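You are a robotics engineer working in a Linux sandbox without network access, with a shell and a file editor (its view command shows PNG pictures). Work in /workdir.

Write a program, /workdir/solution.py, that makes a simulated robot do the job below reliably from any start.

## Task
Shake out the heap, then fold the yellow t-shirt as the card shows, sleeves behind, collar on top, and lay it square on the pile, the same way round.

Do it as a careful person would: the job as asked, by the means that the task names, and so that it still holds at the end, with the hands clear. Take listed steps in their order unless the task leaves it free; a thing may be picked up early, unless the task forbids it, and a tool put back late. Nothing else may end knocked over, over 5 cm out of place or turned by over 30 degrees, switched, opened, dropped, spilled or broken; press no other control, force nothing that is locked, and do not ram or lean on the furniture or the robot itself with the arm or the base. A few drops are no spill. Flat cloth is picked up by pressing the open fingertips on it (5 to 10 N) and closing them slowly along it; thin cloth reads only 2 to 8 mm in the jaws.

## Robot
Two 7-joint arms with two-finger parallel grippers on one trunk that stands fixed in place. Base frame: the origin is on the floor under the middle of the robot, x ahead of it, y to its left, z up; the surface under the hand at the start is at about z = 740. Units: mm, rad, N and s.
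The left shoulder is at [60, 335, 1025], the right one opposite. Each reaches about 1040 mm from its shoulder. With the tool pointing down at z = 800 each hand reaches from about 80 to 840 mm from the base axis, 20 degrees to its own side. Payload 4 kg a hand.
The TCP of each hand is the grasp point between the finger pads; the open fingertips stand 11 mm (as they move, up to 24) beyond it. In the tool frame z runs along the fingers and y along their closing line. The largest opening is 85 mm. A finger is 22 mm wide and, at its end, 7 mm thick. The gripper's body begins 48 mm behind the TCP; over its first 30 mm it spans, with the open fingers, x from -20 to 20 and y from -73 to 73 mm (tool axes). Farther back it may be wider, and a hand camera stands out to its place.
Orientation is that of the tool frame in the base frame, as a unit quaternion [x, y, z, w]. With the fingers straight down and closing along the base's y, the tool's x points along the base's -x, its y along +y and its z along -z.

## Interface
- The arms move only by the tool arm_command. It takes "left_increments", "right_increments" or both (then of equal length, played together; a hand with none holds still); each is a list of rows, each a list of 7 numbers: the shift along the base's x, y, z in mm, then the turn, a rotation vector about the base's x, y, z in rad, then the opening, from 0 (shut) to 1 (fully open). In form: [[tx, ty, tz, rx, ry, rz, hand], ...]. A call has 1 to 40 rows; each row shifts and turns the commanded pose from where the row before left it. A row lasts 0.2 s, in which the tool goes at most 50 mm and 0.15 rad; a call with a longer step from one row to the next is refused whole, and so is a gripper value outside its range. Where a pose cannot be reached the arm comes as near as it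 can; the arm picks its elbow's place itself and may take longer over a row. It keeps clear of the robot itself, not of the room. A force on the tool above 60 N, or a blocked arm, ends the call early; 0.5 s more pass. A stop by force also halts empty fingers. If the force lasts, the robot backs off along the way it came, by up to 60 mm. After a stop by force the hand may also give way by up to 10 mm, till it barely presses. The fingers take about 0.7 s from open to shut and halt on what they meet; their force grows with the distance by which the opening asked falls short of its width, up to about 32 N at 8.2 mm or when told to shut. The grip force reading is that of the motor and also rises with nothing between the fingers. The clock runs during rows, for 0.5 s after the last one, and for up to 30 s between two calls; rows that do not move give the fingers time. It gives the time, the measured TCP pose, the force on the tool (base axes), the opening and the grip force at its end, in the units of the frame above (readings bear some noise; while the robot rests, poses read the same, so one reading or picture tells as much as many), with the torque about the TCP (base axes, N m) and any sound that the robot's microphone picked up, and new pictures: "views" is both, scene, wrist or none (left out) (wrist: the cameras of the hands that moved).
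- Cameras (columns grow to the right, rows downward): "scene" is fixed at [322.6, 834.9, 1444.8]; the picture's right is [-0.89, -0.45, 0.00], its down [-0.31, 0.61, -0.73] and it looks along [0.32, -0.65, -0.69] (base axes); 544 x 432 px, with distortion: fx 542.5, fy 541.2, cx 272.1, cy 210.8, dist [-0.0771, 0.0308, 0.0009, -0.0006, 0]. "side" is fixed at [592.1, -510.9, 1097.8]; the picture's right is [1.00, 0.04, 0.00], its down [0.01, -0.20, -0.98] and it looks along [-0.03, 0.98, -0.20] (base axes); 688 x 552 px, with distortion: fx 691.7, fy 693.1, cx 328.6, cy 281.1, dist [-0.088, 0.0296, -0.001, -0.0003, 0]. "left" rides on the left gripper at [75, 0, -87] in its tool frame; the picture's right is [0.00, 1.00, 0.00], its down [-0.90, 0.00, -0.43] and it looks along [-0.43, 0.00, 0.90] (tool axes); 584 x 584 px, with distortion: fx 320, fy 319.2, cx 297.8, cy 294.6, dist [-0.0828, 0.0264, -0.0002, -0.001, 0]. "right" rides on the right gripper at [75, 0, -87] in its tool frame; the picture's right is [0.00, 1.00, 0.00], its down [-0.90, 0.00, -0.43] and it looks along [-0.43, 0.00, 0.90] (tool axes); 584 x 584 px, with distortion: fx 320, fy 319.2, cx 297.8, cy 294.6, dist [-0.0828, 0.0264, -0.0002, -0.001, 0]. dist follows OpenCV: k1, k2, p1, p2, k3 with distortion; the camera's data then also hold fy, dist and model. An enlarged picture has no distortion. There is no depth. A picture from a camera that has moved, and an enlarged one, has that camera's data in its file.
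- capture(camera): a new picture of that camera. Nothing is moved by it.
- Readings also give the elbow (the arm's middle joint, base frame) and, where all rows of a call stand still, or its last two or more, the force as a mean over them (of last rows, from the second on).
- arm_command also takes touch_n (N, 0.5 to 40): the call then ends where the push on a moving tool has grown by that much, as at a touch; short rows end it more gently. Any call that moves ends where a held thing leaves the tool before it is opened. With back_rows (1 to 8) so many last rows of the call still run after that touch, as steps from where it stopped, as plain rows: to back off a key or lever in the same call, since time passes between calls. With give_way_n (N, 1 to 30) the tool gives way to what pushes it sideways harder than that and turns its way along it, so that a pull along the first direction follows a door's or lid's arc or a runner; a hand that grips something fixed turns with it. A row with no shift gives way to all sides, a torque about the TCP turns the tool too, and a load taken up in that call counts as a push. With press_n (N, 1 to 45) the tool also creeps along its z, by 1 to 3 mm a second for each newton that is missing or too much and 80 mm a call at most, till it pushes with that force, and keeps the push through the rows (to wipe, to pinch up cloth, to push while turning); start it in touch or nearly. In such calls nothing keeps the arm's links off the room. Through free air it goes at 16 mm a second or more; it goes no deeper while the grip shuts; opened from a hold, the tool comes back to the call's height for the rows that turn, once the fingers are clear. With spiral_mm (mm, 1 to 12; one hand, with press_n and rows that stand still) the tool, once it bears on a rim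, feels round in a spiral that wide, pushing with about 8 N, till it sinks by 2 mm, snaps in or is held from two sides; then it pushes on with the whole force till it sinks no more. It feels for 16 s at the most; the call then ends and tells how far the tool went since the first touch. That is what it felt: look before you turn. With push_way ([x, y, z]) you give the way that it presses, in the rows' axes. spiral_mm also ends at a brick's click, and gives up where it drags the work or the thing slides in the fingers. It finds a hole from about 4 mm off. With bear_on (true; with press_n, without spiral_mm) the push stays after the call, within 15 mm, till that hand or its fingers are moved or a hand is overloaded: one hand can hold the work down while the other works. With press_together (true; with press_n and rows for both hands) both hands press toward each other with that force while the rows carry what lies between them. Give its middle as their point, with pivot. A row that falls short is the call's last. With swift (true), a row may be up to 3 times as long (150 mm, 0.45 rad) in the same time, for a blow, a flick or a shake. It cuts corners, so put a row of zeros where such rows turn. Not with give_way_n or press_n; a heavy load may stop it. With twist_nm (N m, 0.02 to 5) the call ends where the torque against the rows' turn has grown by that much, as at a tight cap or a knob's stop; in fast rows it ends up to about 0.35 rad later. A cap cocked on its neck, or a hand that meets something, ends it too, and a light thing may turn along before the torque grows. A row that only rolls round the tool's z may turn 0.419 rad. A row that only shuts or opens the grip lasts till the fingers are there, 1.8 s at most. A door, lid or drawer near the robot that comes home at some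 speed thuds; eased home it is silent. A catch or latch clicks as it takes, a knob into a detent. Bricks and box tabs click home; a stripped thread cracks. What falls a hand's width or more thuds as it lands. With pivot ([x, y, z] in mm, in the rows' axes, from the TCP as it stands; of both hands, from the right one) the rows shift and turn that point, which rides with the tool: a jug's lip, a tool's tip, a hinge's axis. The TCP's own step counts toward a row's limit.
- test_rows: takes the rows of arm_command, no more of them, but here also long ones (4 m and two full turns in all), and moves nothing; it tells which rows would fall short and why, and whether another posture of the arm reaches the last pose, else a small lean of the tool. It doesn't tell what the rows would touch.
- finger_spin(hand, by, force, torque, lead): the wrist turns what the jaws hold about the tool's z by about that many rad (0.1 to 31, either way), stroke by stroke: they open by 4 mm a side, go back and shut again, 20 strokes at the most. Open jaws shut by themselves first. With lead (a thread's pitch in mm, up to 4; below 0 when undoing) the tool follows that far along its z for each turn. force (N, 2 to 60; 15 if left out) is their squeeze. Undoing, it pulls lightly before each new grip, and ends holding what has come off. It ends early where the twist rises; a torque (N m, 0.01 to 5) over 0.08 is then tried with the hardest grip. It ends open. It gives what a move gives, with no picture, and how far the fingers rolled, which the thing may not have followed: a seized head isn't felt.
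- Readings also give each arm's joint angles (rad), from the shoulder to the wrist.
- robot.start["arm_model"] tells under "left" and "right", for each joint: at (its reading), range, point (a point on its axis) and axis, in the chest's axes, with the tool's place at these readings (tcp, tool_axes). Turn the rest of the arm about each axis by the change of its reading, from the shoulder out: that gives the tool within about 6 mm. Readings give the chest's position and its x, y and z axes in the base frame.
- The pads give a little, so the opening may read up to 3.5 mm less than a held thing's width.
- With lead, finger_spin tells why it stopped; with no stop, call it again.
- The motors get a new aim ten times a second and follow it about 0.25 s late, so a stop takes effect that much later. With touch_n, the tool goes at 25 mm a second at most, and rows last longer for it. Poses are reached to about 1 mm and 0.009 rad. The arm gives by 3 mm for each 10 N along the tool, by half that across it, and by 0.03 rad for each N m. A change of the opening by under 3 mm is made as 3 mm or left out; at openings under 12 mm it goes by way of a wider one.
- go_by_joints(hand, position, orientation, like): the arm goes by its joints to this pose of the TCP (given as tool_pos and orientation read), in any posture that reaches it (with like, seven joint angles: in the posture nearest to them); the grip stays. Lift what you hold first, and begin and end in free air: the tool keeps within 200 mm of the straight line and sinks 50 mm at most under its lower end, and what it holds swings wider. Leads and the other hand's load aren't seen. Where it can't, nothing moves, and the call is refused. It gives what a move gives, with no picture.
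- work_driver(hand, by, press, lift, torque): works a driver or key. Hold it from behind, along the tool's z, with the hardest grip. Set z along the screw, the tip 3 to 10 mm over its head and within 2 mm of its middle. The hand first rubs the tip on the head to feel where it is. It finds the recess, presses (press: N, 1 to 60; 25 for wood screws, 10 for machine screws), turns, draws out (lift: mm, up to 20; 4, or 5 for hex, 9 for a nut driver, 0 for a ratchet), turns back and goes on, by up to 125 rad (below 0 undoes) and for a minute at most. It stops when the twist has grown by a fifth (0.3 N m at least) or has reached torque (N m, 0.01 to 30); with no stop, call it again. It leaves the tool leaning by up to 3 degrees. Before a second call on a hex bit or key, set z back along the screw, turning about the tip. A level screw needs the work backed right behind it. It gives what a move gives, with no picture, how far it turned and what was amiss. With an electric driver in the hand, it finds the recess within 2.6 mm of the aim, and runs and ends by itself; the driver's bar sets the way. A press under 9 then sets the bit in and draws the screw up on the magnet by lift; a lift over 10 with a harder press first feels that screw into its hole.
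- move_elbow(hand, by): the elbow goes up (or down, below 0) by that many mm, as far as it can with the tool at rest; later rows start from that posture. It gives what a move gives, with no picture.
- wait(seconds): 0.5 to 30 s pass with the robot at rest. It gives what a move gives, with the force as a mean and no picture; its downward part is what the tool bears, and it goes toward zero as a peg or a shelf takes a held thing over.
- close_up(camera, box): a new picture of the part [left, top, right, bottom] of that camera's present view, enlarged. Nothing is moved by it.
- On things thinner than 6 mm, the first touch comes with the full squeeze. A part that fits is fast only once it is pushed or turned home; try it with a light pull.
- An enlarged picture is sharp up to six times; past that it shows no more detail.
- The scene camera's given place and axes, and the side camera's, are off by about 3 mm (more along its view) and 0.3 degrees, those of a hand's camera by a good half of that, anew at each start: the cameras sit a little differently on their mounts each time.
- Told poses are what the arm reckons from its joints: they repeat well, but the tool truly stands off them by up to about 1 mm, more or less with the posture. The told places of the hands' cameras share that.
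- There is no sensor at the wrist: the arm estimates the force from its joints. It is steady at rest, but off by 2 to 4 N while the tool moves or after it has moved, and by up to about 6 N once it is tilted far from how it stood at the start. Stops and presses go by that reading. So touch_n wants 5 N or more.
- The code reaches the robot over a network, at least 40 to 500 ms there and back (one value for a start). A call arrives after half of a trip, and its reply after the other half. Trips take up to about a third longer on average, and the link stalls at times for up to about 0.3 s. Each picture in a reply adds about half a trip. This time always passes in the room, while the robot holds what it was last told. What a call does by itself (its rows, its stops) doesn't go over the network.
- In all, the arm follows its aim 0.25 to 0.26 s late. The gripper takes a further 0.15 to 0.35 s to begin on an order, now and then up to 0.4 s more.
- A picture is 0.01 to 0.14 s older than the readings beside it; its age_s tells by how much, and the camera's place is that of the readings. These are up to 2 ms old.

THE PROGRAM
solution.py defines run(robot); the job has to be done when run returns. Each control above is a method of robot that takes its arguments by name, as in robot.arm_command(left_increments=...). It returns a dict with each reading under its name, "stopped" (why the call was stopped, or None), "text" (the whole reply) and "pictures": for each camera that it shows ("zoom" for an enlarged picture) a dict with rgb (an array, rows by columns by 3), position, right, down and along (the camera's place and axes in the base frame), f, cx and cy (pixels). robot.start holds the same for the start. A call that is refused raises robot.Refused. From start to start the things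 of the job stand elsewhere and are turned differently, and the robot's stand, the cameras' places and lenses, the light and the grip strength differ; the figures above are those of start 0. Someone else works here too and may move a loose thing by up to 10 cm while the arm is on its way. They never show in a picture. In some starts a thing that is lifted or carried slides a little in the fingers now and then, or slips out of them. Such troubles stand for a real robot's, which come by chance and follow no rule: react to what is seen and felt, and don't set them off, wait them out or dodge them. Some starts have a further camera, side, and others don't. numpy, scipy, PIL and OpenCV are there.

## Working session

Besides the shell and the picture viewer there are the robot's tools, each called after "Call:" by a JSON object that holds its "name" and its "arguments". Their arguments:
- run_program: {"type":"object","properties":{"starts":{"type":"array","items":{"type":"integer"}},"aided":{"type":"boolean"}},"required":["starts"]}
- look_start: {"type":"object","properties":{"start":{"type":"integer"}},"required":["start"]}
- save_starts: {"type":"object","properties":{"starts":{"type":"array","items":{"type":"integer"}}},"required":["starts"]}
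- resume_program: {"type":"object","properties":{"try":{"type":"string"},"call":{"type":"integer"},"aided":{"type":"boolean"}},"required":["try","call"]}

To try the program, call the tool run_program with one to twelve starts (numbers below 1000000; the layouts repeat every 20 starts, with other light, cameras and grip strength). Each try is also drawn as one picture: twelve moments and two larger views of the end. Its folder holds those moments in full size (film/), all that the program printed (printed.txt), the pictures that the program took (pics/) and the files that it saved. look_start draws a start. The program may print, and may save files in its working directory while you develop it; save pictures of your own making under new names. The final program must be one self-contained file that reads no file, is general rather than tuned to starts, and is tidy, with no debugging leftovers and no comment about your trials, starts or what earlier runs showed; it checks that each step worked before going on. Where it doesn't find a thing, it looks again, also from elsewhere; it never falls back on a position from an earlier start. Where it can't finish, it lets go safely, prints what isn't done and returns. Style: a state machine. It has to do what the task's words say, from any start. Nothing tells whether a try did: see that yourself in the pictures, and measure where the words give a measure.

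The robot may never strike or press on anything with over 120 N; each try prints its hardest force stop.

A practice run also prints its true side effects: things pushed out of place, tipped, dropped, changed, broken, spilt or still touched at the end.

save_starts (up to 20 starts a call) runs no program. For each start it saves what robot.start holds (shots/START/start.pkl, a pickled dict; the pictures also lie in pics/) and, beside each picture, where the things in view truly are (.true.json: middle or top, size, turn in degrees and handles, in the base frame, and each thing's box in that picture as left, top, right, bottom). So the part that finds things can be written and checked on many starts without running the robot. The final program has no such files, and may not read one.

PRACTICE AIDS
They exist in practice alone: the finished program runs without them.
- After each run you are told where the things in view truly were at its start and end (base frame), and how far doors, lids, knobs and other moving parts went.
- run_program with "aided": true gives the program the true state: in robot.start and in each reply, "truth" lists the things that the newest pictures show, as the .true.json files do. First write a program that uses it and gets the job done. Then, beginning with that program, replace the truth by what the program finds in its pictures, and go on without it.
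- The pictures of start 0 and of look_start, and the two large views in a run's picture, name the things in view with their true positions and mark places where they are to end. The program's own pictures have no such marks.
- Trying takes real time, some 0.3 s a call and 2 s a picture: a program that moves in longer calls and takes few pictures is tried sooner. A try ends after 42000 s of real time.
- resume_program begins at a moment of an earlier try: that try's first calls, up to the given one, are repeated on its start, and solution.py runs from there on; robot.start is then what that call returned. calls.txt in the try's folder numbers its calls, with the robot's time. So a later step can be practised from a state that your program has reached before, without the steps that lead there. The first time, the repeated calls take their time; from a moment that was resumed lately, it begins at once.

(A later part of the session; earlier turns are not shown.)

View /workdir/out/a.png

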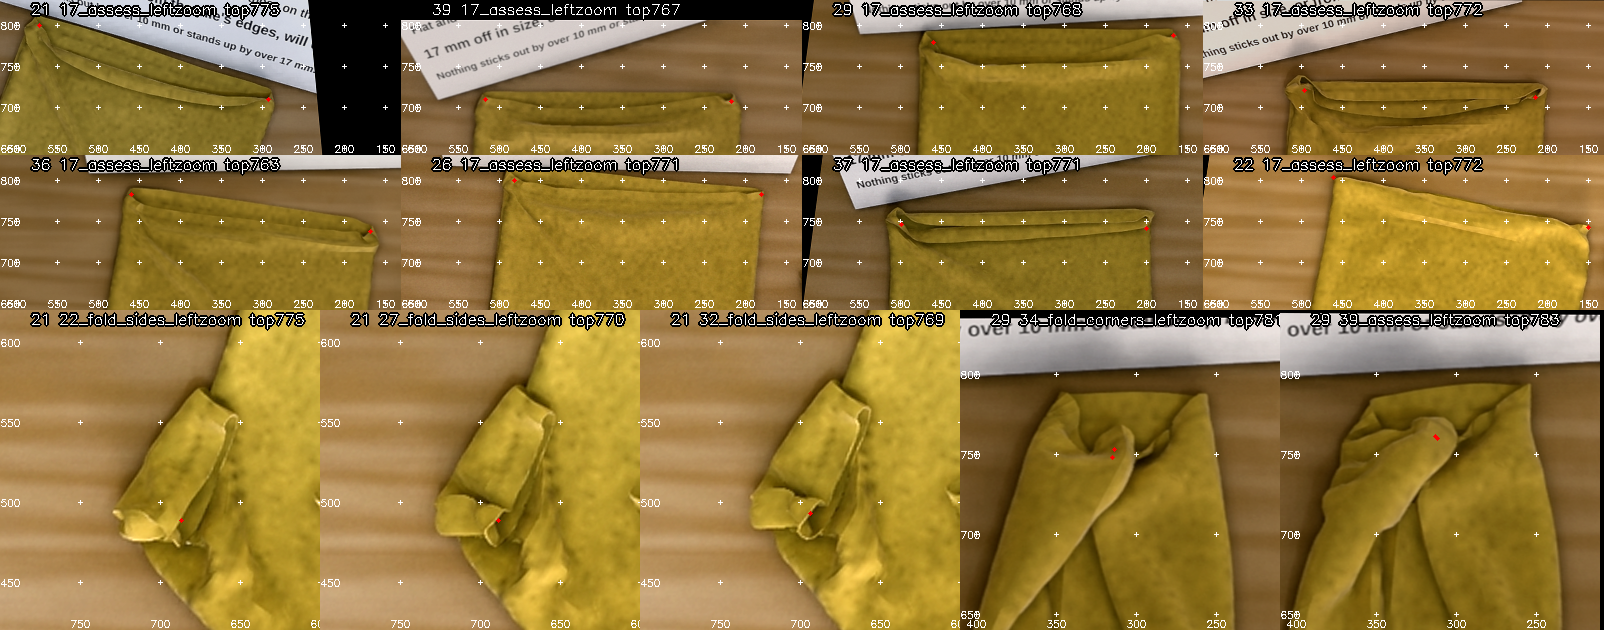

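```bash
cd /workdir && wc -l src/*.py dev/exp_base.py dev/exp7.py && cat src/a_head.py src/b_vision.py
```

```text
   77 src/a_head.py
  184 src/b_vision.py
  204 src/c_arms.py
  535 src/d_job.py
   41 dev/exp_base.py
   61 dev/exp7.py
 1102 total
"""Shake out a heaped t-shirt, fold it as the card shows and lay it on the pile.

Lengths are in mm and angles in degrees, in the robot's base frame.
"""
import enum
import itertools
import math
from dataclasses import dataclass

import cv2
import numpy as np
from scipy import ndimage, signal
from scipy.spatial.transform import Rotation

HANDS = ("left", "right")
UP = np.array([0.0, 0.0, 1.0])
TABLE = 740.0

# The shirt lying flat, and the folded size and tolerance that the card gives.
SHIRT_LENGTH, SHIRT_WIDTH = 440.0, 320.0
SLEEVE_TIP = (90.0, 245.0)          # below the top, and out from the middle
FOLDED_LENGTH, FOLDED_WIDTH = 220.0, 180.0
TOLERANCE = 17.0


# ---------------------------------------------------------------- geometry

def unit(angle):
    return np.array([math.cos(math.radians(angle)), math.sin(math.radians(angle))])


def heading(vector):
    return math.degrees(math.atan2(vector[1], vector[0]))


def wrap(angle, period=360.0):
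    return (angle + period / 2) % period - period / 2


def norm(vector):
    return float(np.linalg.norm(vector))


@dataclass
class Frame:
    """A place and a direction on the table; "across" counts to the left of it."""
    origin: np.ndarray
    angle: float

    @property
    def ahead(self):
        return unit(self.angle)

    @property
    def left(self):
        return unit(self.angle + 90)

    def at(self, along, across=0.0):
        return self.origin + self.ahead * along + self.left * across

    def local(self, points):
        offset = np.asarray(points) - self.origin
        return offset @ self.ahead, offset @ self.left


@dataclass
class Box(Frame):
    """A rectangle about its middle, with its length along the direction."""
    length: float
    width: float

    def distance(self, points):
        along, across = self.local(points)
        return np.hypot(np.maximum(abs(along) - self.length / 2, 0),
                        np.maximum(abs(across) - self.width / 2, 0))


# ------------------------------------------------------------------ vision

PLAN_ORIGIN = np.array([150.0, -350.0])     # plan views: rows are x, columns y, 1 mm each
PLAN_SHAPE = (850, 1350)


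def project(picture, points):
    offset = np.asarray(points, np.float32) - np.float32(picture["position"])
    depth = np.maximum(offset @ np.float32(picture["along"]), 1.0)
    u = offset @ np.float32(picture["right"]) / depth
    v = offset @ np.float32(picture["down"]) / depth
    if picture.get("dist") is not None:
        k1, k2, p1, p2 = (float(k) for k in picture["dist"][:4])
        r2 = np.minimum(u * u + v * v, 3.0)
        gain = 1 + k1 * r2 + k2 * r2 * r2
        u, v = (u * gain + 2 * p1 * u * v + p2 * (r2 + 2 * u * u),
                v * gain + p1 * (r2 + 2 * v * v) + 2 * p2 * u * v)
    pixels = [picture["f"] * u + picture["cx"], picture.get("fy", picture["f"]) * v + picture["cy"]]
    return np.stack(pixels, -1).astype(np.float32)


def largest_patch(mask):
    """The mask's largest patch, without specks and holes."""
    mask = cv2.morphologyEx(mask.astype(np.uint8), cv2.MORPH_OPEN, np.ones((3, 3), np.uint8))
    contours, _ = cv2.findContours(mask, cv2.RETR_EXTERNAL, cv2.CHAIN_APPROX_NONE)
    patch = np.zeros_like(mask)
    if contours:
        cv2.drawContours(patch, [max(contours, key=cv2.contourArea)], -1, 1, -1)
    return patch


def outline_of(mask):
    contours, _ = cv2.findContours(mask, cv2.RETR_EXTERNAL, cv2.CHAIN_APPROX_NONE)
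    return max(contours, key=len)[:, 0, ::-1] + PLAN_ORIGIN


def disc(radius):
    return cv2.getStructuringElement(cv2.MORPH_ELLIPSE, (2 * radius + 1,) * 2)


class Plan:
    """A picture redrawn as seen from straight above, true to scale at one height."""

    def __init__(self, picture, height):
        rows, columns = np.indices(PLAN_SHAPE, np.float32)
        points = np.dstack([rows + PLAN_ORIGIN[0], columns + PLAN_ORIGIN[1], rows * 0 + height])
        self.rgb = cv2.remap(np.float32(picture["rgb"]), project(picture, points), None,
                             cv2.INTER_LINEAR)
        red, green, blue = np.moveaxis(cv2.GaussianBlur(self.rgb, (0, 0), 1.3), -1, 0)
        self.brightness = (red + green + blue) / 3
        self.hue = (green - blue) / np.maximum(red - blue, 10)
        self.warmth = (red - blue) / np.maximum(np.maximum(red, blue), 20)
        self.warm = (self.warmth > 0.3) & (red > 25)

    def wood(self, channel):
        return float(np.percentile(channel[self.warm], 25)) if self.warm.any() else 0.5

    def shirt(self):
        """The yellow cloth, told from the browner table by its hue."""
        wood = self.wood(self.hue)
        yellow = self.hue[self.warm & (self.hue > wood + 0.12)]
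        if len(yellow) < 4000:
            return None
        mask = largest_patch(self.warm & (self.hue > (wood + 0.02 + np.median(yellow)) / 2))
        return Cloth(mask, self.rgb) if mask.sum() > 8000 else None

    def pile_top(self):
        mask = largest_patch((self.warmth < -0.25) & (self.brightness > 20))
        return Cloth(mask, self.rgb) if mask.sum() > 15000 else None

    def card(self):
        """Outline points of the white card; those nearest the robot are its foot."""
        pale = (abs(self.warmth) < 0.6 * self.wood(self.warmth))
        pale &= self.brightness > 1.3 * self.wood(self.brightness)
        pale[:int(600 - PLAN_ORIGIN[0])] = False
        mask = largest_patch(cv2.morphologyEx(pale.astype(np.uint8), cv2.MORPH_CLOSE, disc(3)))
        return outline_of(mask)[::4] if mask.sum() > 1500 else None

    def table_edge(self):
        """The x of the table's near edge: the strongest step that runs all along y."""
        first, last = (int(x - PLAN_ORIGIN[0]) for x in (270, 440))
        columns = slice(int(150 - PLAN_ORIGIN[1]), int(750 - PLAN_ORIGIN[1]))
        colour = np.dstack([self.hue * 3, self.warmth, np.log(self.brightness + 5)])
        colour = ndimage.uniform_filter1d(colour[first - 2:last + 2, columns], 15, axis=1)
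        steps = np.median(np.linalg.norm(colour[4:] - colour[:-4], axis=2), axis=1)
        return PLAN_ORIGIN[0] + first + float(np.argmax(steps))


class Cloth:
    """The silhouette of a garment in a plan view, and what can be read from it."""

    def __init__(self, mask, rgb):
        self.mask, self.rgb = mask, rgb
        self.outline = outline_of(mask)
        self.points = np.argwhere(mask[::4, ::4]) * 4 + PLAN_ORIGIN
        self.middle = self.points.mean(0)
        self.area = float(mask.sum())

    def rounded(self, radius):
        """The outline without tips too slim for a fingertip."""
        return outline_of(largest_patch(cv2.morphologyEx(self.mask, cv2.MORPH_OPEN, disc(radius))))

    def sides(self, frame, stations):
        """Rows of the right and the left edge at these distances along the frame."""
        along, across = frame.local(self.outline)
        slices = [across[abs(along - station) < 3] for station in stations]
        return np.array([(s.min(), s.max()) if len(s) else (0.0, 0.0) for s in slices])

    def ends(self, frame, across, band=9.0):
        """The rear and the front edge on the line that far to the left of the frame."""
        along, lateral = frame.local(self.outline)
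        near = along[abs(lateral - across) < band]
        near = near if len(near) else along
        return np.median(near[near < near.min() + 12]), np.median(near[near > near.max() - 12])

    def grip_points(self, frame, station, inset, margin):
        """A left and a right point on the front edge, within the width at that station."""
        right, left = self.sides(frame, [station])[0]
        middle, half = (left + right) / 2, max((left - right) / 2 - margin, 56)
        return [frame.at(self.ends(frame, across)[1] - inset, across) for across in (middle + half, middle - half)]

    def box(self, about):
        """The smallest rectangle round the garment, pointing nearest to that angle."""
        centre, size, angle = cv2.minAreaRect(np.float32(self.outline))
        quarters = round(wrap(about - angle) / 90)
        length, width = size[::-1] if quarters % 2 else size
        return Box(np.array(centre), wrap(angle + 90 * quarters), length, width)

    def corner_pairs(self):
        """Pairs of corners that stick out, the widest apart first."""
        outline = self.rounded(5)
        hull = cv2.convexHull(np.float32(outline))
        corners = cv2.approxPolyDP(hull, 8, True)[:, 0].astype(float)
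        pairs = sorted(itertools.combinations(corners, 2), key=lambda p: -norm(p[0] - p[1]))
        return [pair for pair in pairs if norm(pair[0] - pair[1]) > 150]

    def hem(self):
        """The middle of the hem, facing out, if the shirt's lower part lies open."""
        depth, best = 120.0, (0.0, None)
        for angle in range(0, 360, 2):
            frame = Frame(self.middle, angle)
            along, across = frame.local(self.points)
            front = np.percentile(along, 99) + 2
            across = across[along > front - depth]
            middle = np.percentile(across, [3, 97]).mean()
            inside = np.count_nonzero(abs(across - middle) < SHIRT_WIDTH / 2)
            overlap = inside / (SHIRT_WIDTH * depth / 16 + len(across) - inside)
            if overlap > best[0]:
                best = (overlap, Frame(frame.at(front, middle), angle))
        overlap, frame = best
        if overlap < 0.86:
            return None
        stations = np.arange(-120.0, 121.0, 20.0)
        slope, front = np.polyfit(stations, [self.ends(frame, s)[1] for s in stations], 1)
        middle = self.sides(frame, [front - 35]).mean()
        return Frame(frame.at(front, middle), wrap(frame.angle - math.degrees(math.atan(slope))))

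    def neckline(self, frame):
        """How clearly (0 to 1) a front neckline shows that opens along the frame, on its line."""
        low, high = (np.int32(f(self.outline, 0) - PLAN_ORIGIN) for f in (np.min, np.max))
        window = np.s_[low[0]:high[0] + 1, low[1]:high[1] + 1]
        light = np.log(self.rgb[window][..., :2].sum(-1) + 8)
        inner = cv2.erode(self.mask, disc(4))[window]
        xx, xy, yy = (ndimage.gaussian_filter(light, 1.6, order=o) for o in ((2, 0), (1, 1), (0, 2)))
        grain = np.median(abs(xx + yy)[inner > 0])
        seams = {}
        for angle in round(frame.angle) + np.arange(110, 251, 5):
            c, s = unit(angle)
            dark = (c * c * xx + 2 * c * s * xy + s * s * yy) / grain
            seams[angle] = np.pad(ndimage.maximum_filter(np.clip(dark / 3 - 0.5, 0, 1) * inner, 5), 80)
        height, width = light.shape
        centres = np.dstack(np.indices(light.shape)) + low + PLAN_ORIGIN
        near_line = abs(frame.local(centres)[1]) < 45
        best = 0.0
        for radius in (52, 56, 60, 64, 68):
            arc = []
            for angle, seam in seams.items():
                row, column = np.int32(np.round(unit(angle) * radius)) + 80
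                arc.append(seam[row:row + height, column:column + width][near_line])
            thirds = [part.mean(0) for part in np.array_split(np.array(arc), 3)]
            best = max(best, float(np.min(thirds, 0).max(initial=0)))
        return best
```

```bash
cd /workdir && cat src/c_arms.py dev/exp_base.py dev/exp7.py dev/build.sh
```

```text
# -------------------------------------------------------------------- arms
# A pose is [x, y, z, yaw, lean x, lean y] of the shut fingertips. The hand's camera stands
# on the side of the yaw, the jaws close across it, and the fingers point toward the lean.

SHOULDERS = {"left": np.array([60.0, 335.0, 1025.0]), "right": np.array([60.0, -335.0, 1025.0])}
UPPER_ARM, FOREARM, WRIST_TO_TIP = 420.8, 314.4, 331.5
TCP_TO_TIP = 22.0
FULL_OPENING = 85.0


class Trouble(Exception):
    """A step didn't go as meant; the hands may still hold cloth."""


def pose(point, z, yaw, lean=(0.0, 0.0)):
    return np.array([point[0], point[1], z, yaw, lean[0], lean[1]], float)


def shifted(target, sideways=(0.0, 0.0), up=0.0):
    return target + pose(sideways, up, 0.0)


def tilt_of(lean):
    return Rotation.from_rotvec([lean[1], -lean[0], 0.0], degrees=True)


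def rotation_of(target):
    return tilt_of(target[4:]) * Rotation.from_euler("ZX", [target[3], 180], degrees=True)


def bearing(hand, point):
    return heading(point[:2] - SHOULDERS[hand][:2])


def reachable(hand, target):
    tilt = math.radians(norm(target[4:]))
    fingers = np.append(unit(heading(target[4:])) * math.sin(tilt), -math.cos(tilt))
    arm = target[:3] - WRIST_TO_TIP * fingers - SHOULDERS[hand]
    length = norm(arm)
    if not 270 < length < 717:
        return False
    line = arm / length
    upward = UP - line * line[2]
    along = (length ** 2 + UPPER_ARM ** 2 - FOREARM ** 2) / (2 * length)
    elbow = along * line + upward / norm(upward) * math.sqrt(max(UPPER_ARM ** 2 - along ** 2, 0))
    return (arm - elbow) @ fingers / FOREARM > math.cos(1.98)


def within_reach(hand, target):
    """The pose, leaning away from the shoulder as much more as the arm needs."""
    outward = unit(bearing(hand, target))
    for extra in range(80):
        candidate = target + pose((0, 0), 0, 0, outward * extra)
        if reachable(hand, candidate):
            return candidate
    return target


def pinch_pose(hand, point, level, yaw, lean=0.0):
    """The reachable pose nearest to that yaw and lean with both fingertips equally low."""
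    options = itertools.product(range(-60, 61, 3), range(-30, 67, 2))
    for turn, tilt in sorted(options, key=lambda o: abs(o[0]) + 0.5 * abs(o[1] - lean)):
        candidate = pose(point, level, yaw + turn, unit(yaw + turn) * tilt)
        if abs(yaw + turn - bearing(hand, point)) < 165 and reachable(hand, shifted(candidate, up=8)):
            return candidate
    raise Trouble(f"the {hand} hand can't reach {np.round(point)}")


def finger_length(opening):
    """How far the fingertips stand beyond the TCP; they swing forward as they close."""
    return math.sqrt(57.1 ** 2 - (opening / 2 - 5.4) ** 2) - 32.4


@dataclass
class Way:
    """Poses that hands go to together, in steps of at most that length."""
    poses: dict
    step: float = 45.0
    opening: float = None


class Arms:
    PRESS = 7.0

    def __init__(self, robot):
        self.robot = robot
        self.reading = robot.start
        self.opening = {hand: min(robot.start[hand + "_grip_width"], FULL_OPENING) for hand in HANDS}
        self.pose = {}
        self.read_poses(HANDS)

    def measured(self, hand):
        rotation = Rotation.from_quat(self.reading[hand + "_orientation"])
        fingers = rotation.apply(UP)
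        tip = np.array(self.reading[hand + "_tool_pos"]) + TCP_TO_TIP * fingers
        lean = unit(heading(fingers)) * math.degrees(math.acos(np.clip(-fingers[2], -1, 1)))
        yaw = heading((tilt_of(lean).inv() * rotation).apply([1, 0, 0]))
        if hand in self.pose:
            near = self.pose[hand][3]
        else:
            roll = math.degrees(self.reading[hand + "_joint angles"][6])
            near = bearing(hand, tip) + (-roll if hand == "left" else roll)
        return pose(tip, tip[2], near + wrap(yaw - near), lean)

    def read_poses(self, hands):
        self.pose.update({hand: self.measured(hand) for hand in hands})

    def send(self, rows, **options):
        for first in range(0, len(next(iter(rows.values()))), 40):
            self.reading = self.robot.arm_command(
                **{hand + "_increments": rows[hand][first:first + 40] for hand in rows}, **options)
            if self.reading["stopped"]:
                self.read_poses(rows)
                raise Trouble(str(self.reading["stopped"]))

    def rows_to(self, hand, target, count):
        poses = np.linspace(self.pose[hand], target, count + 1)
        rotations = [rotation_of(p) for p in poses]
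        places = [p[:3] - TCP_TO_TIP * r.apply(UP) for p, r in zip(poses, rotations)]
        return np.array([[*(places[i + 1] - places[i]), *(rotations[i + 1] * rotations[i].inv()).as_rotvec()]
                         for i in range(count)])

    def move(self, *ways, swift=False):
        rows = {hand: [] for hand in HANDS if any(hand in way.poses for way in ways)}
        limits = np.array([49.5, 0.147]) * (3 if swift else 1)
        for way in ways:
            targets = {hand: way.poses.get(hand, self.pose[hand]) for hand in rows}
            farthest = max(norm(targets[hand][:3] - self.pose[hand][:3]) for hand in rows)
            count = max(math.ceil(farthest / way.step), 1)
            while True:
                parts = {hand: self.rows_to(hand, targets[hand], count) for hand in rows}
                sizes = np.linalg.norm(np.vstack(list(parts.values())).reshape(-1, 2, 3), axis=2)
                excess = (sizes / limits).max()
                if excess <= 1:
                    break
                count = max(count + 1, int(count * excess))
            for hand in rows:
                if way.opening is not None and hand in way.poses:
                    self.opening[hand] = way.opening
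                rows[hand] += [[*map(float, row), self.opening[hand] / FULL_OPENING] for row in parts[hand]]
                self.pose[hand] = np.array(targets[hand], float)
        self.send(rows, **({"swift": True} if swift else {}))
        if any(norm(self.measured(hand)[:3] - self.pose[hand][:3]) > 14 for hand in rows):
            self.reading = self.robot.wait(seconds=0.6)
            self.read_poses(rows)

    def offset(self, hands, sideways=(0.0, 0.0), up=0.0):
        return {hand: within_reach(hand, shifted(self.pose[hand], sideways, up)) for hand in hands}

    def holds(self, hand):
        return self.opening[hand] == 0 and self.reading[hand + "_grip_width"] > 1.0

    def check_hold(self, hands):
        for hand in hands:
            if not self.holds(hand):
                raise Trouble(f"the {hand} hand holds no cloth")

    def tension(self):
        line = self.pose["left"][:3] - self.pose["right"][:3]
        pull = np.subtract(self.reading["right_wrist_force"], self.reading["left_wrist_force"])
        return float(pull @ line) / norm(line) / 2

    def pinch(self, targets, opening, clearance=100.0):
        """Press the open fingertips on the cloth and shut them; tells whether all hold some."""
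        def above(height):
            poses = {}
            for hand, target in targets.items():
                tilt = math.radians(norm(target[4:]))
                lowest = (finger_length(opening) - TCP_TO_TIP) * math.cos(tilt) + 9 * math.sin(tilt)
                poses[hand] = shifted(target, up=height + lowest)
            return poses

        high = {hand: within_reach(hand, target) for hand, target in above(clearance).items()}
        self.move(Way(high, opening=opening), Way(above(30)), Way(above(7), step=12))
        self.read_poses(targets)
        if max(norm(self.pose[hand][:2] - targets[hand][:2]) for hand in targets) > 15:
            raise Trouble("a hand didn't get to the cloth")
        still = [0.0] * 6
        rows = [still + [opening / FULL_OPENING]] * 5 + [still + [0.0]] * 2
        self.opening.update(dict.fromkeys(targets, 0.0))
        self.send(dict.fromkeys(targets, rows), press_n=self.PRESS, push_way=[0, 0, -1])
        self.read_poses(targets)
        return all(self.holds(hand) for hand in targets)

    def let_go(self, hands, opening, sweep=(0.0, 0.0), rise=0.0):
        """Open, brush the pinched edge flat with a low sweep, and lift clear."""
        self.move(Way(self.offset(hands), opening=opening),
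                  Way(self.offset(hands, sweep, rise), step=12),
                  Way(self.offset(hands, sweep, rise + 25), step=25),
                  Way(self.offset(hands, sweep, rise + 100)))

    def picture(self, hand, points=None):
        """A picture from that hand's camera, enlarged on those points if any are given."""
        picture = self.robot.capture(camera=hand)["pictures"][hand]
        if points is not None:
            pixels = project(picture, points)
            side = picture["rgb"].shape[0] - 1
            size = min(np.ptp(pixels, axis=0).max(), side)
            corner = np.clip((pixels.min(0) + pixels.max(0) - size) / 2, 0, side - size)
            box = [int(v) for v in (*corner, *(corner + size))]
            picture = self.robot.close_up(camera=hand, box=box)["pictures"]["zoom"]
        return picture




# ======== development layer (not part of the final program)
import time, pickle, sys, traceback
_T0=time.time(); _LOG=open('log.txt','w')
def say(*a): print(*a,file=_LOG,flush=True)
PILES= {0: (511.0, -29.0, -2.0), 1: (505.0, -7.0, 11.0), 2: (613.0, -4.0, 10.0), 3: (615.0, -6.0, -17.0), 4: (536.0, -6.0, -7.0), 5: (559.0, -3.0, 3.0), 6: (596.0, -9.0, 17.0), 7: (606.0, -1.0, 24.0), 8: (575.0, -2.0, -9.0), 9: (626.0, -36.0, 3.0), 10: (632.0, -5.0, 14.0), 11: (600.0, -15.0, 16.0), 12: (507.0, -3.0, 5.0), 13: (526.0, -3.0, 15.0), 14: (575.0, -8.0, -20.0), 15: (593.0, -19.0, 15.0), 16: (594.0, -1.0, -8.0), 17: (609.0, -15.0, 2.0), 18: (607.0, -14.0, 7.0), 19: (552.0, -5.0, -7.0)}
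def which(p): return min(PILES,key=lambda k:norm(np.subtract(PILES[k],(*p.origin,p.angle))*[1,1,2]))
def _where():
    f=sys._getframe(2); names=[]
    while f:
        n=f.f_code.co_name
        if n not in('send','move','run','<genexpr>','<listcomp>','<module>','picture','run_exp') and 'self' in f.f_locals and type(f.f_locals['self']).__name__ in('Job','Arms','Exp') and n not in names: names.append(n)
        f=f.f_back
    return '.'.join(names[::-1])
class Spy:
    def __init__(s,r): s.r=r; s.start=r.start; s.Refused=r.Refused; s.n=0; s.calls=0; s.last=r.start; s.job=None
    def __getattr__(s,n): return getattr(s.r,n)
    def arm_command(s,**kw):
        l=s.last=s.r.arm_command(**kw); s.calls+=1
        def tip(h):
            z=Rotation.from_quat(l[h+'_orientation']).apply(UP); return np.round(np.array(l[h+'_tool_pos'])+22*z).astype(int).tolist()
        say(f"[{_where()}] #{s.calls} t={l['time_s']:.0f} real={time.time()-_T0:.0f}",*[f"{h[0]}:{tip(h)} F{np.round(l[h+'_wrist_force']).astype(int).tolist()} w{l[h+'_grip_width']:.1f} g{l[h+'_grip_force']:.0f}" for h in HANDS if h+'_increments' in kw])
        if s.job is not None and 'press_n' not in kw:
            for h in HANDS:
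                if h+'_increments' in kw and len(kw[h+'_increments'])<40:
                    P=s.job.arms.pose[h]; e=norm(np.array(tip(h))-P[:3]); a=(Rotation.from_quat(l[h+'_orientation'])*rotation_of(P).inv()).magnitude()
                    if e>11 or a>.06: say('     ! off',h,round(e),round(a,2),np.round(P).astype(int).tolist(),l[h+'_joint angles'])
        for ln in l['text'].split('\n'):
            if ln and not ln.startswith(('time_s','left_','right_','chest','left joints','right joints')): say('     >',ln[:300])
        return l
    def wait(s,seconds): s.calls+=1; say('     wait'); return s.r.wait(seconds=seconds)
    def keep(s,r,key,name):
        s.n+=1; s.calls+=1; nm=f'{s.n:02d}_{name}'
        with open(nm+'.pkl','wb') as f: pickle.dump({**r['pictures'][key],'truth':r.get('truth')},f)
        for t in r.get('truth') or []:
            if 'yellow' in t['name'] and key=='zoom' and 'survey' not in name: say('     truth',nm,{k:(np.round(v).astype(int).tolist() if isinstance(v,list) else v) for k,v in t.items() if k in('top_z','own_corners','neck','lies_open','corners')})
        return r
    def capture(s,camera): return s.keep(s.r.capture(camera=camera),camera,_where().split('.')[0]+'_'+camera)
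    def close_up(s,camera,box): return s.keep(s.r.close_up(camera=camera,box=box),'zoom',_where().split('.')[0]+'_'+camera+'zoom')
def rr(f): return None if f is None else (np.round(f.origin).astype(int).tolist(),round(float(f.angle),1))+((round(f.length),round(f.width)) if isinstance(f,Box) else ())
VAR={ # layout: overrides
 2:dict(),
 3:dict(SIDE_APEX=(.5,1.2),HEM_HANDS=('left',),STRIP_GRIP=(40,16)),
 4:dict(CORNER_FIRST=True,CORNER_TURN=0,SHAKE_PATH=((165,1175),(175,1080),(310,910),(440,815),(540,790))),
 7:dict(SIDE_RELEASE=(30,24),HEM_HANDS=('left',),SHAKE_PATH=((165,1150),(175,1050),(290,900),(420,810),(570,785))),
 14:dict(CORNER_FIRST=True,CORNER_TURN=0,SIDE_APEX=(.5,1.15),HALF_WIDTH=82,SHAKE_SPACING=410),
 1:dict(SIDE_APEX=(.45,1.1),SIDE_RELEASE=(40,0),SIDE_LEAN=20,HEM_HANDS=('left',),STRIP_GRIP=(48,18)),
 19:dict(CROSS_GRIP=(40,10)),
 9:dict(CROSS_GRIP=(32,8),SPREAD_RELEASE=(20,0),SIDE_APEX=(.42,1.0),SIDE_RELEASE=(40,0),SIDE_LEAN=0),
 13:dict(CROSS_GRIP=(44,16),SIDE_APEX=(.5,1.2),HALF_WIDTH=82),
 16:dict(CROSS_GRIP=(44,8),CROSS_ASKEW=0,CORNER_FIRST=True,CORNER_TURN=20,SIDE_RELEASE=(34,20)),
 6:dict(CROSS_GRIP=(28,10),SPREAD_RELEASE=(4,30),SIDE_LEAN=50,SIDE_RELEASE=(24,0)),
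 17:dict(CROSS_ASKEW=30,SPREAD_RELEASE=(16,14),HEM_HANDS=('left',),STRIP_GRIP=(30,10),SIDE_APEX=(.55,1.35)),
}
class Exp(Job):
    MAX_VISITS={State.SHAKE:2,State.SPREAD:3,State.FOLD_SIDES:1}
    def __init__(self,robot):
        Job.__init__(self,robot); A=self.arms; p0,l0=A.pinch,A.let_go
        def pinch(t,o,**kw):
            say('     targets',{h:np.round(v).astype(int).tolist() for h,v in t.items()}); return p0(t,o,**kw)
        def let_go(*a,**kw):
            if self.visits[State.SPREAD]: self.snap('left','side')
            return l0(*a,**kw)
        A.pinch,A.let_go=pinch,let_go
    def snap(self,*cams):
        for c in cams:
            try: self.robot.capture(camera=c)
            except self.robot.Refused: pass
    def edges(self): return self.cloth.sides(self.top,np.arange(40.,421,40)).round().astype(int).T.tolist()
    def survey(self):
        s=Job.survey(self); k=which(self.pile); v=VAR.get(k,{}); say('     layout',k,v)
        for a,b in v.items(): setattr(self,a,b)
        say('     pile',rr(self.pile),round(self.pile_top,1),'edge',self.edge,'place',rr(self.flat_place())); return s
    def assess(self):
        s=Job.assess(self); say('     assess',s.name,'hem',rr(self.hem),'face_up',self.face_up,'top',rr(self.top))
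        if s is State.SPREAD and self.visits[State.SPREAD]>=1 and not self.face_up and abs(wrap(self.hem.angle))<30: self.top=self.find_top(self.hem); s=State.FOLD_SIDES; say('     forced on')
        return s
    def fold_sleeve(self,side):
        say('     side',side,self.HALF_WIDTH,'top',rr(self.top),self.edges()); Job.fold_sleeve(self,side)
    def fold_corners(self):
        say('     corners top',rr(self.top),self.edges()); return Job.fold_corners(self)
    def stereo(self):
        self.arms.move(Way({'left':self.arms.offset(['left'],(0,90))['left']}))
        lo,hi=self.cloth.outline.min(0)-40,self.cloth.outline.max(0)+40
        self.arms.picture('left',at_height(list(itertools.product(*zip(lo,hi))),755))
    def fold_hem(self):
        say('     strip top',rr(self.top),self.edges())
        s=Job.fold_hem(self); say('     packet',rr(self.packet)); self.stereo(); return s
    def hovering(self):
        say('     pile',rr(self.pile),round(self.pile_top,1)); self.snap('left','scene','side')
    def inspect(self):
        Job.inspect(self); self.view_pile(self.pile.origin+[0,-90])
        return State.DONE
_nk=Cloth.neckline
def _neckline(self,frame):
    v=_nk(self,frame); say('     neckline',round(v,2),round(frame.angle)); return v
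Cloth.neckline=_neckline
def run(robot):
    j=Exp(Spy(robot)); j.robot.job=j
    try: j.run()
    except Exception: say(traceback.format_exc()); print('CRASH',traceback.format_exc()[-60:])
#!/bin/bash
cd /workdir; cat src/a_head.py src/b_vision.py src/c_arms.py src/d_job.py > ${OUT:-solution.py}
if [ -n "$1" ]; then cat dev/exp_base.py dev/$1.py >> ${OUT:-solution.py}; fi
```

```bash
cd /workdir && sed -n 1,290p src/d_job.py
```

```text
# --------------------------------------------------------------------- job

class State(enum.Enum):
    SURVEY = "find the pile, the card and the table's edge"
    ASSESS = "find the shirt"
    SHAKE = "shake out the heap"
    SPREAD = "lay the shirt flat, face down"
    FOLD_SIDES = "fold the sides and sleeves in"
    FOLD_CORNERS = "fold the hem's corners in"
    FOLD_HEM = "fold the hem up to the collar"
    TURN_OVER = "turn the shirt over onto the pile"
    INSPECT = "square the shirt on the pile"
    DONE = "done"


class GiveUp(Exception):
    """The job can't be finished."""


def both(frame, along, z, spacing, yaws, leans=((0.0, 0.0), (0.0, 0.0))):
    """Poses of the two hands side by side across the frame, the left one on its left."""
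    return {hand: within_reach(hand, pose(frame.at(along, side * spacing / 2), z, yaw, lean))
            for hand, side, yaw, lean in zip(HANDS, (1, -1), yaws, leans)}


def at_height(points, z):
    return np.column_stack([points, np.full(len(points), z)])


class Job:
    MAX_VISITS = {State.SHAKE: 4, State.SPREAD: 6, State.FOLD_SIDES: 3}
    RIGHT_REST = pose((410, -120), 1060, 30, unit(30) * 10)
    TIP_GRIP = (50.0, 20.0)         # opening, and how far in from the edge the pinch is set
    HEM_GRIP = (40.0, 16.0)
    CROSS_GRIP, CROSS_ASKEW = (36.0, 12.0), 45.0
    SLEEVE_GRIP = (32.0, 10.0)
    CORNER_GRIP = (28.0, 8.0)
    STRIP_GRIP = (36.0, 13.0)
    PACKET_GRIP = (36.0, 8.0)
    SHAKE_SPACING = 440.0
    SHAKE_PATH = ((165, 1175), (175, 1080), (310, 910), (450, 815), (570, 790))
    CARD_MARGIN = 10.0
    SPREAD_RELEASE = (10.0, 24.0)    # height, and sweep
    HALF_WIDTH = 86.0
    SIDE_APEX, SIDE_LEAN = (0.5, 1.0), 35.0
    SIDE_RELEASE = (30.0, 0.0)
    SIDE_GIVE = 7.0
    CORNER_FIRST = False
    CORNER_TURN, CORNER_OVER, CORNER_SHORT = 45.0, 16.0, 16.0
    CORNER_RELEASE = (15.0, 26.0)
    HEM_BEND = 15.0
    HEM_HANDS = HANDS
    HEM_RELEASE = (30.0, 34.0)
    PILE_LEAN = 30.0
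    PILE_RELEASE = (20.0, 18.0, 12.0)

    def __init__(self, robot):
        self.robot = robot
        self.arms = Arms(robot)
        self.visits = dict.fromkeys(State, 0)
        self.pile = self.pile_top = self.card = self.edge = None
        self.cloth = self.hem = self.top = self.packet = None
        self.face_up = self.face_known = False

    def run(self):
        steps = {State.SURVEY: self.survey, State.ASSESS: self.assess, State.SHAKE: self.shake,
                 State.SPREAD: self.spread, State.FOLD_SIDES: self.fold_sides,
                 State.FOLD_CORNERS: self.fold_corners, State.FOLD_HEM: self.fold_hem,
                 State.TURN_OVER: self.turn_over, State.INSPECT: self.inspect}
        state = State.SURVEY
        try:
            while state is not State.DONE:
                self.visits[state] += 1
                if self.visits[state] > self.MAX_VISITS.get(state, 14):
                    raise GiveUp("it was tried too often")
                try:
                    state = steps[state]()
                except (Trouble, self.robot.Refused) as trouble:
                    print(f"Trouble in '{state.value}': {trouble}.")
                    self.put_down()
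                    state = State.SURVEY if self.pile is None else State.ASSESS
        except GiveUp as reason:
            self.put_down()
            print(f"Not done: {state.value}, and what follows it: {reason}.")

    # ---- looking

    def look(self, centre=(550.0, 390.0), height=1200.0, level=TABLE + 2):
        """The shirt, seen by the left hand's camera from above that point."""
        views = [(np.array(centre), height), (np.array([560.0, 600.0]), 1200.0),
                 (np.array([520.0, 150.0]), 1200.0)]
        cloth = None
        for point, z in views:
            over = within_reach("left", pose(point - [58, 0], z, 0, (8, 0)))
            self.arms.move(Way({"left": over, "right": self.RIGHT_REST}, opening=FULL_OPENING))
            cloth = Plan(self.arms.picture("left"), level).shirt()
            if cloth is not None:
                low, high = cloth.outline.min(0) - 40, cloth.outline.max(0) + 40
                corners = list(itertools.product(*zip(low, high)))
                cloth = Plan(self.arms.picture("left", at_height(corners, level)), level).shirt()
            if cloth is not None:
                self.cloth = cloth
                return cloth
        raise GiveUp("the shirt isn't to be seen on the table")

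    def view_pile(self, point):
        """An enlarged picture of the pile's place from above that point."""
        over = within_reach("right", pose(point - [58, 0], 1130, 0, (8, 0)))
        self.arms.move(Way({"right": over}, opening=FULL_OPENING))
        corners = [self.pile.at(along, across) for along in (-170, 170) for across in (-170, 170)]
        return self.arms.picture("right", at_height(corners, self.pile_top))

    def find_pile(self):
        """Place, direction and height of the top shirt, from two views a step apart."""
        self.pile_top = self.pile_top or TABLE + 50
        for point in ((400, -80), (560, -200), (620, 20)):
            over = within_reach("right", pose(point, 1120, 0, (10, 0)))
            self.arms.move(Way({"right": over}, opening=FULL_OPENING))
            top = Plan(self.arms.picture("right"), self.pile_top).pile_top()
            if top is None:
                continue
            self.pile = top.box(0)
            pictures = [self.view_pile(self.pile.origin + [0, step]) for step in (-130, 0)]
            tops = [Plan(picture, self.pile_top).pile_top() for picture in pictures]
            if None in tops:
                continue
            eyes = [np.asarray(picture["position"]) for picture in pictures]
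            rays = [(top.middle - eye[:2]) / (eye[2] - self.pile_top) for top, eye in zip(tops, eyes)]
            self.pile_top += (tops[0].middle[1] - tops[1].middle[1]) / (rays[0][1] - rays[1][1])
            top = Plan(pictures[1], self.pile_top).pile_top()
            self.pile_top += 9      # the outline lies below the rounded top
            boxes = [top.box(about) for about in (0, 90, 180, 270)]
            self.pile = max((box for box in boxes if box.length > box.width), key=top.neckline)
            return
        self.pile = None
        raise GiveUp("the pile isn't to be seen")

    def level_at(self, point):
        return self.pile_top if self.pile.distance(point) < 30 else TABLE

    def free_depth(self, low, high):
        """The x up to which the table is free between these values of y."""
        near = self.card[(self.card[:, 1] > low) & (self.card[:, 1] < high)]
        return near[:, 0].min(initial=850.0)

    def flat_place(self):
        """Where the hem is to lie: clear of card and pile, within reach, and the collar on the table."""
        board = Box(self.pile.origin, self.pile.angle, 255, 255)
        best = (math.inf, None)
        for angle, y in itertools.product(range(-20, 21, 2), range(300, 521, 10)):
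            line = Frame(np.array([self.edge + 16.0, y]), angle)
            line.origin[1] -= 220 * line.ahead[1]
            along, across = line.local(self.card)
            room = along[abs(across) < SHIRT_WIDTH / 2 + 12].min(initial=math.inf) - self.CARD_MARGIN
            hem = Frame(line.at(min(room, SHIRT_LENGTH)), angle)
            tips = np.array([hem.at(SLEEVE_TIP[0] - SHIRT_LENGTH, side * SLEEVE_TIP[1]) for side in (-1, 1)])
            right_side = [tips[0], hem.at(-280, -210), *(hem.at(-s, -SHIRT_WIDTH / 2) for s in (0, 80, 160))]
            reach = norm(hem.at(-15, -60) - SHOULDERS["right"][:2])
            overhang = self.edge - hem.at(-SHIRT_LENGTH)[0]
            cost = (0.5 * max(overhang + 15, 0) + max(overhang - 25, 0)
                    + 0.8 * max(self.edge + 40 - tips[:, 0].min(), 0)
                    + 10 * max(25 - board.distance(right_side).min(), 0)
                    + 0.3 * max(reach - 910, 0) + 10 * max(reach - 980, 0) + 0.6 * abs(angle) + 0.02 * y)
            if cost < best[0]:
                best = (cost, hem)
        return best[1]

    def find_top(self, hem):
        """The middle of the flat shirt's top edge, pointing down to the hem."""
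        stations = np.arange(-230.0, -39.0, 10.0)
        slope, offset = np.polyfit(stations, self.cloth.sides(hem, stations).mean(1), 1)
        axis = Frame(hem.at(0, offset), hem.angle + math.degrees(math.atan(slope)))
        along, across = axis.local(self.cloth.outline)
        points = [self.cloth.outline[np.argmin(np.where(abs(across - side * 55) < 35, along, 0))]
                  for side in (-1, 1)]
        neck = np.mean(points, 0)
        if neck[0] < self.edge + 2:
            return Frame(axis.at(-SHIRT_LENGTH + 5), axis.angle)
        return Frame(neck, heading(axis.at(-60) - neck))

    def lies_flat(self, hem):
        """Whether the shirt lies fully open, its hem away from the robot."""
        if abs(wrap(hem.angle)) > 30:
            return False
        top = self.find_top(hem)
        length = top.local(hem.origin)[0]
        body = self.cloth.sides(top, np.arange(210.0, length - 30, 10.0))
        across = top.local(self.cloth.outline)[1]
        return (length > SHIRT_LENGTH - 50 and np.ptp(body, axis=1).min() > SHIRT_WIDTH - 30
                and min(across.max(), -across.min()) > SHIRT_WIDTH / 2 - 5)

    def shows_front(self, hem):
        """Whether the open shirt's deep front neckline is on top."""
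        cloth, toward_top = self.cloth, Frame(hem.origin, hem.angle + 180)
        neck = hem.at(-SHIRT_LENGTH)
        if neck[0] < self.edge - 15:
            # A collar that droops over the table's edge shows only from the robot's side.
            self.arms.move(Way({"left": within_reach("left", pose((262, neck[1] + 30), 1000, 135))}))
            cloth = Plan(self.arms.picture("left"), TABLE + 2).shirt() or cloth
        return cloth.neckline(toward_top) > 0.52

    # ---- moving cloth

    def put_down(self):
        """Lay whatever is still held on the free part of the table, and lift the hands."""
        arms = self.arms
        for _ in range(3):
            try:
                held = [hand for hand in HANDS if arms.holds(hand)]
                idle = [hand for hand in HANDS if hand not in held]
                if idle:
                    arms.move(Way(arms.offset(idle), opening=40),
                              Way({h: arms.offset([h], up=max(900 - arms.pose[h][2], 0))[h] for h in idle}))
                if held:
                    self.lay_loose(held)
                return
            except (Trouble, self.robot.Refused) as trouble:
                print(f"Trouble in putting the shirt down: {trouble}.")

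    def lay_loose(self, held):
        arms = self.arms
        middle = np.mean([arms.pose[hand][:3] for hand in held], 0)
        if middle[2] > TABLE + 80 or self.pile.distance(middle[:2]) < 30:
            if len(held) == 1:
                aside = self.RIGHT_REST if held == ["left"] else pose((420, 700), 1100, 0)
                arms.move(Way({"right" if held == ["left"] else "left": aside}))
            arms.move(*(Way(arms.offset(held, place - middle[:2], z - middle[2]))
                        for place, z in ((middle[:2], 1150), (np.array([520, 230]), 1150),
                                         (np.array([520, 470]), TABLE + 40))))
        arms.let_go(held, 50)

    def shake_between(self, poses):
        """Flick what hangs from both hands to and fro."""
        back = {hand: shifted(target, (-70, 0)) for hand, target in poses.items()}
        self.arms.move(*(Way(p, step=140) for p in (poses, back, back, poses, poses, back, back, poses, poses)),
                       swift=True)
        self.arms.check_hold(HANDS)

    def arc(self, goals, height, count):
        """Ways along an arch of that height from where the hands are."""
        ways = []
        for part in np.linspace(0, 1, count + 1)[1:]:
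            share = 0.3 * (1 - math.cos(math.pi * part)) + 0.4 * part
            lift = height * math.sin(math.pi * part)
            start = self.arms.pose
            ways.append(Way({hand: within_reach(hand, shifted(start[hand] + (goal - start[hand]) * share, up=lift))
                             for hand, goal in goals.items()}))
        return ways

    def sideways_line(self, y):
        """A line along the table's free strip, with the left hand to go on its far side."""
        middle = min((self.edge + self.free_depth(170, 520)) / 2 - 12, 535)
        return Frame(np.array([middle, y]), -90)

    # ---- states

    def survey(self):
        self.arms.move(Way({"left": pose((492, 400), 1200, 0, (8, 0)), "right": self.RIGHT_REST},
                           opening=FULL_OPENING))
        plan = Plan(self.arms.picture("left"), TABLE)
        self.edge = plan.table_edge()
        self.card = plan.card()
        if self.card is None:
            self.card = np.empty((0, 2))
        self.find_pile()
        if abs(wrap(self.pile.angle)) > 60:
            raise GiveUp("the pile points a way that the hands can't lay a shirt")
        return State.ASSESS

    def assess(self):
        cloth = self.look()
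        hem = self.hem = cloth.hem()
        if hem is None:
            return State.SHAKE
        extent = -hem.local(cloth.outline)[0].min()
        short = extent < SHIRT_LENGTH - 80 and hem.at(-extent)[0] > self.edge + 10
        if not self.face_known:
            # A top that has flopped over and shows the front lies on the shirt's back.
            self.face_up = cloth.neckline(hem) < 0.4 if short else self.shows_front(hem)
        if self.face_up or short or not self.lies_flat(hem):
            return State.SPREAD
        self.top = self.find_top(hem)
        return State.FOLD_SIDES

    def shake(self):
        arms = self.arms
        self.face_known = False
        pairs = self.cloth.corner_pairs()
        if not pairs:
            raise GiveUp("the heap shows no corners to take it by")
```

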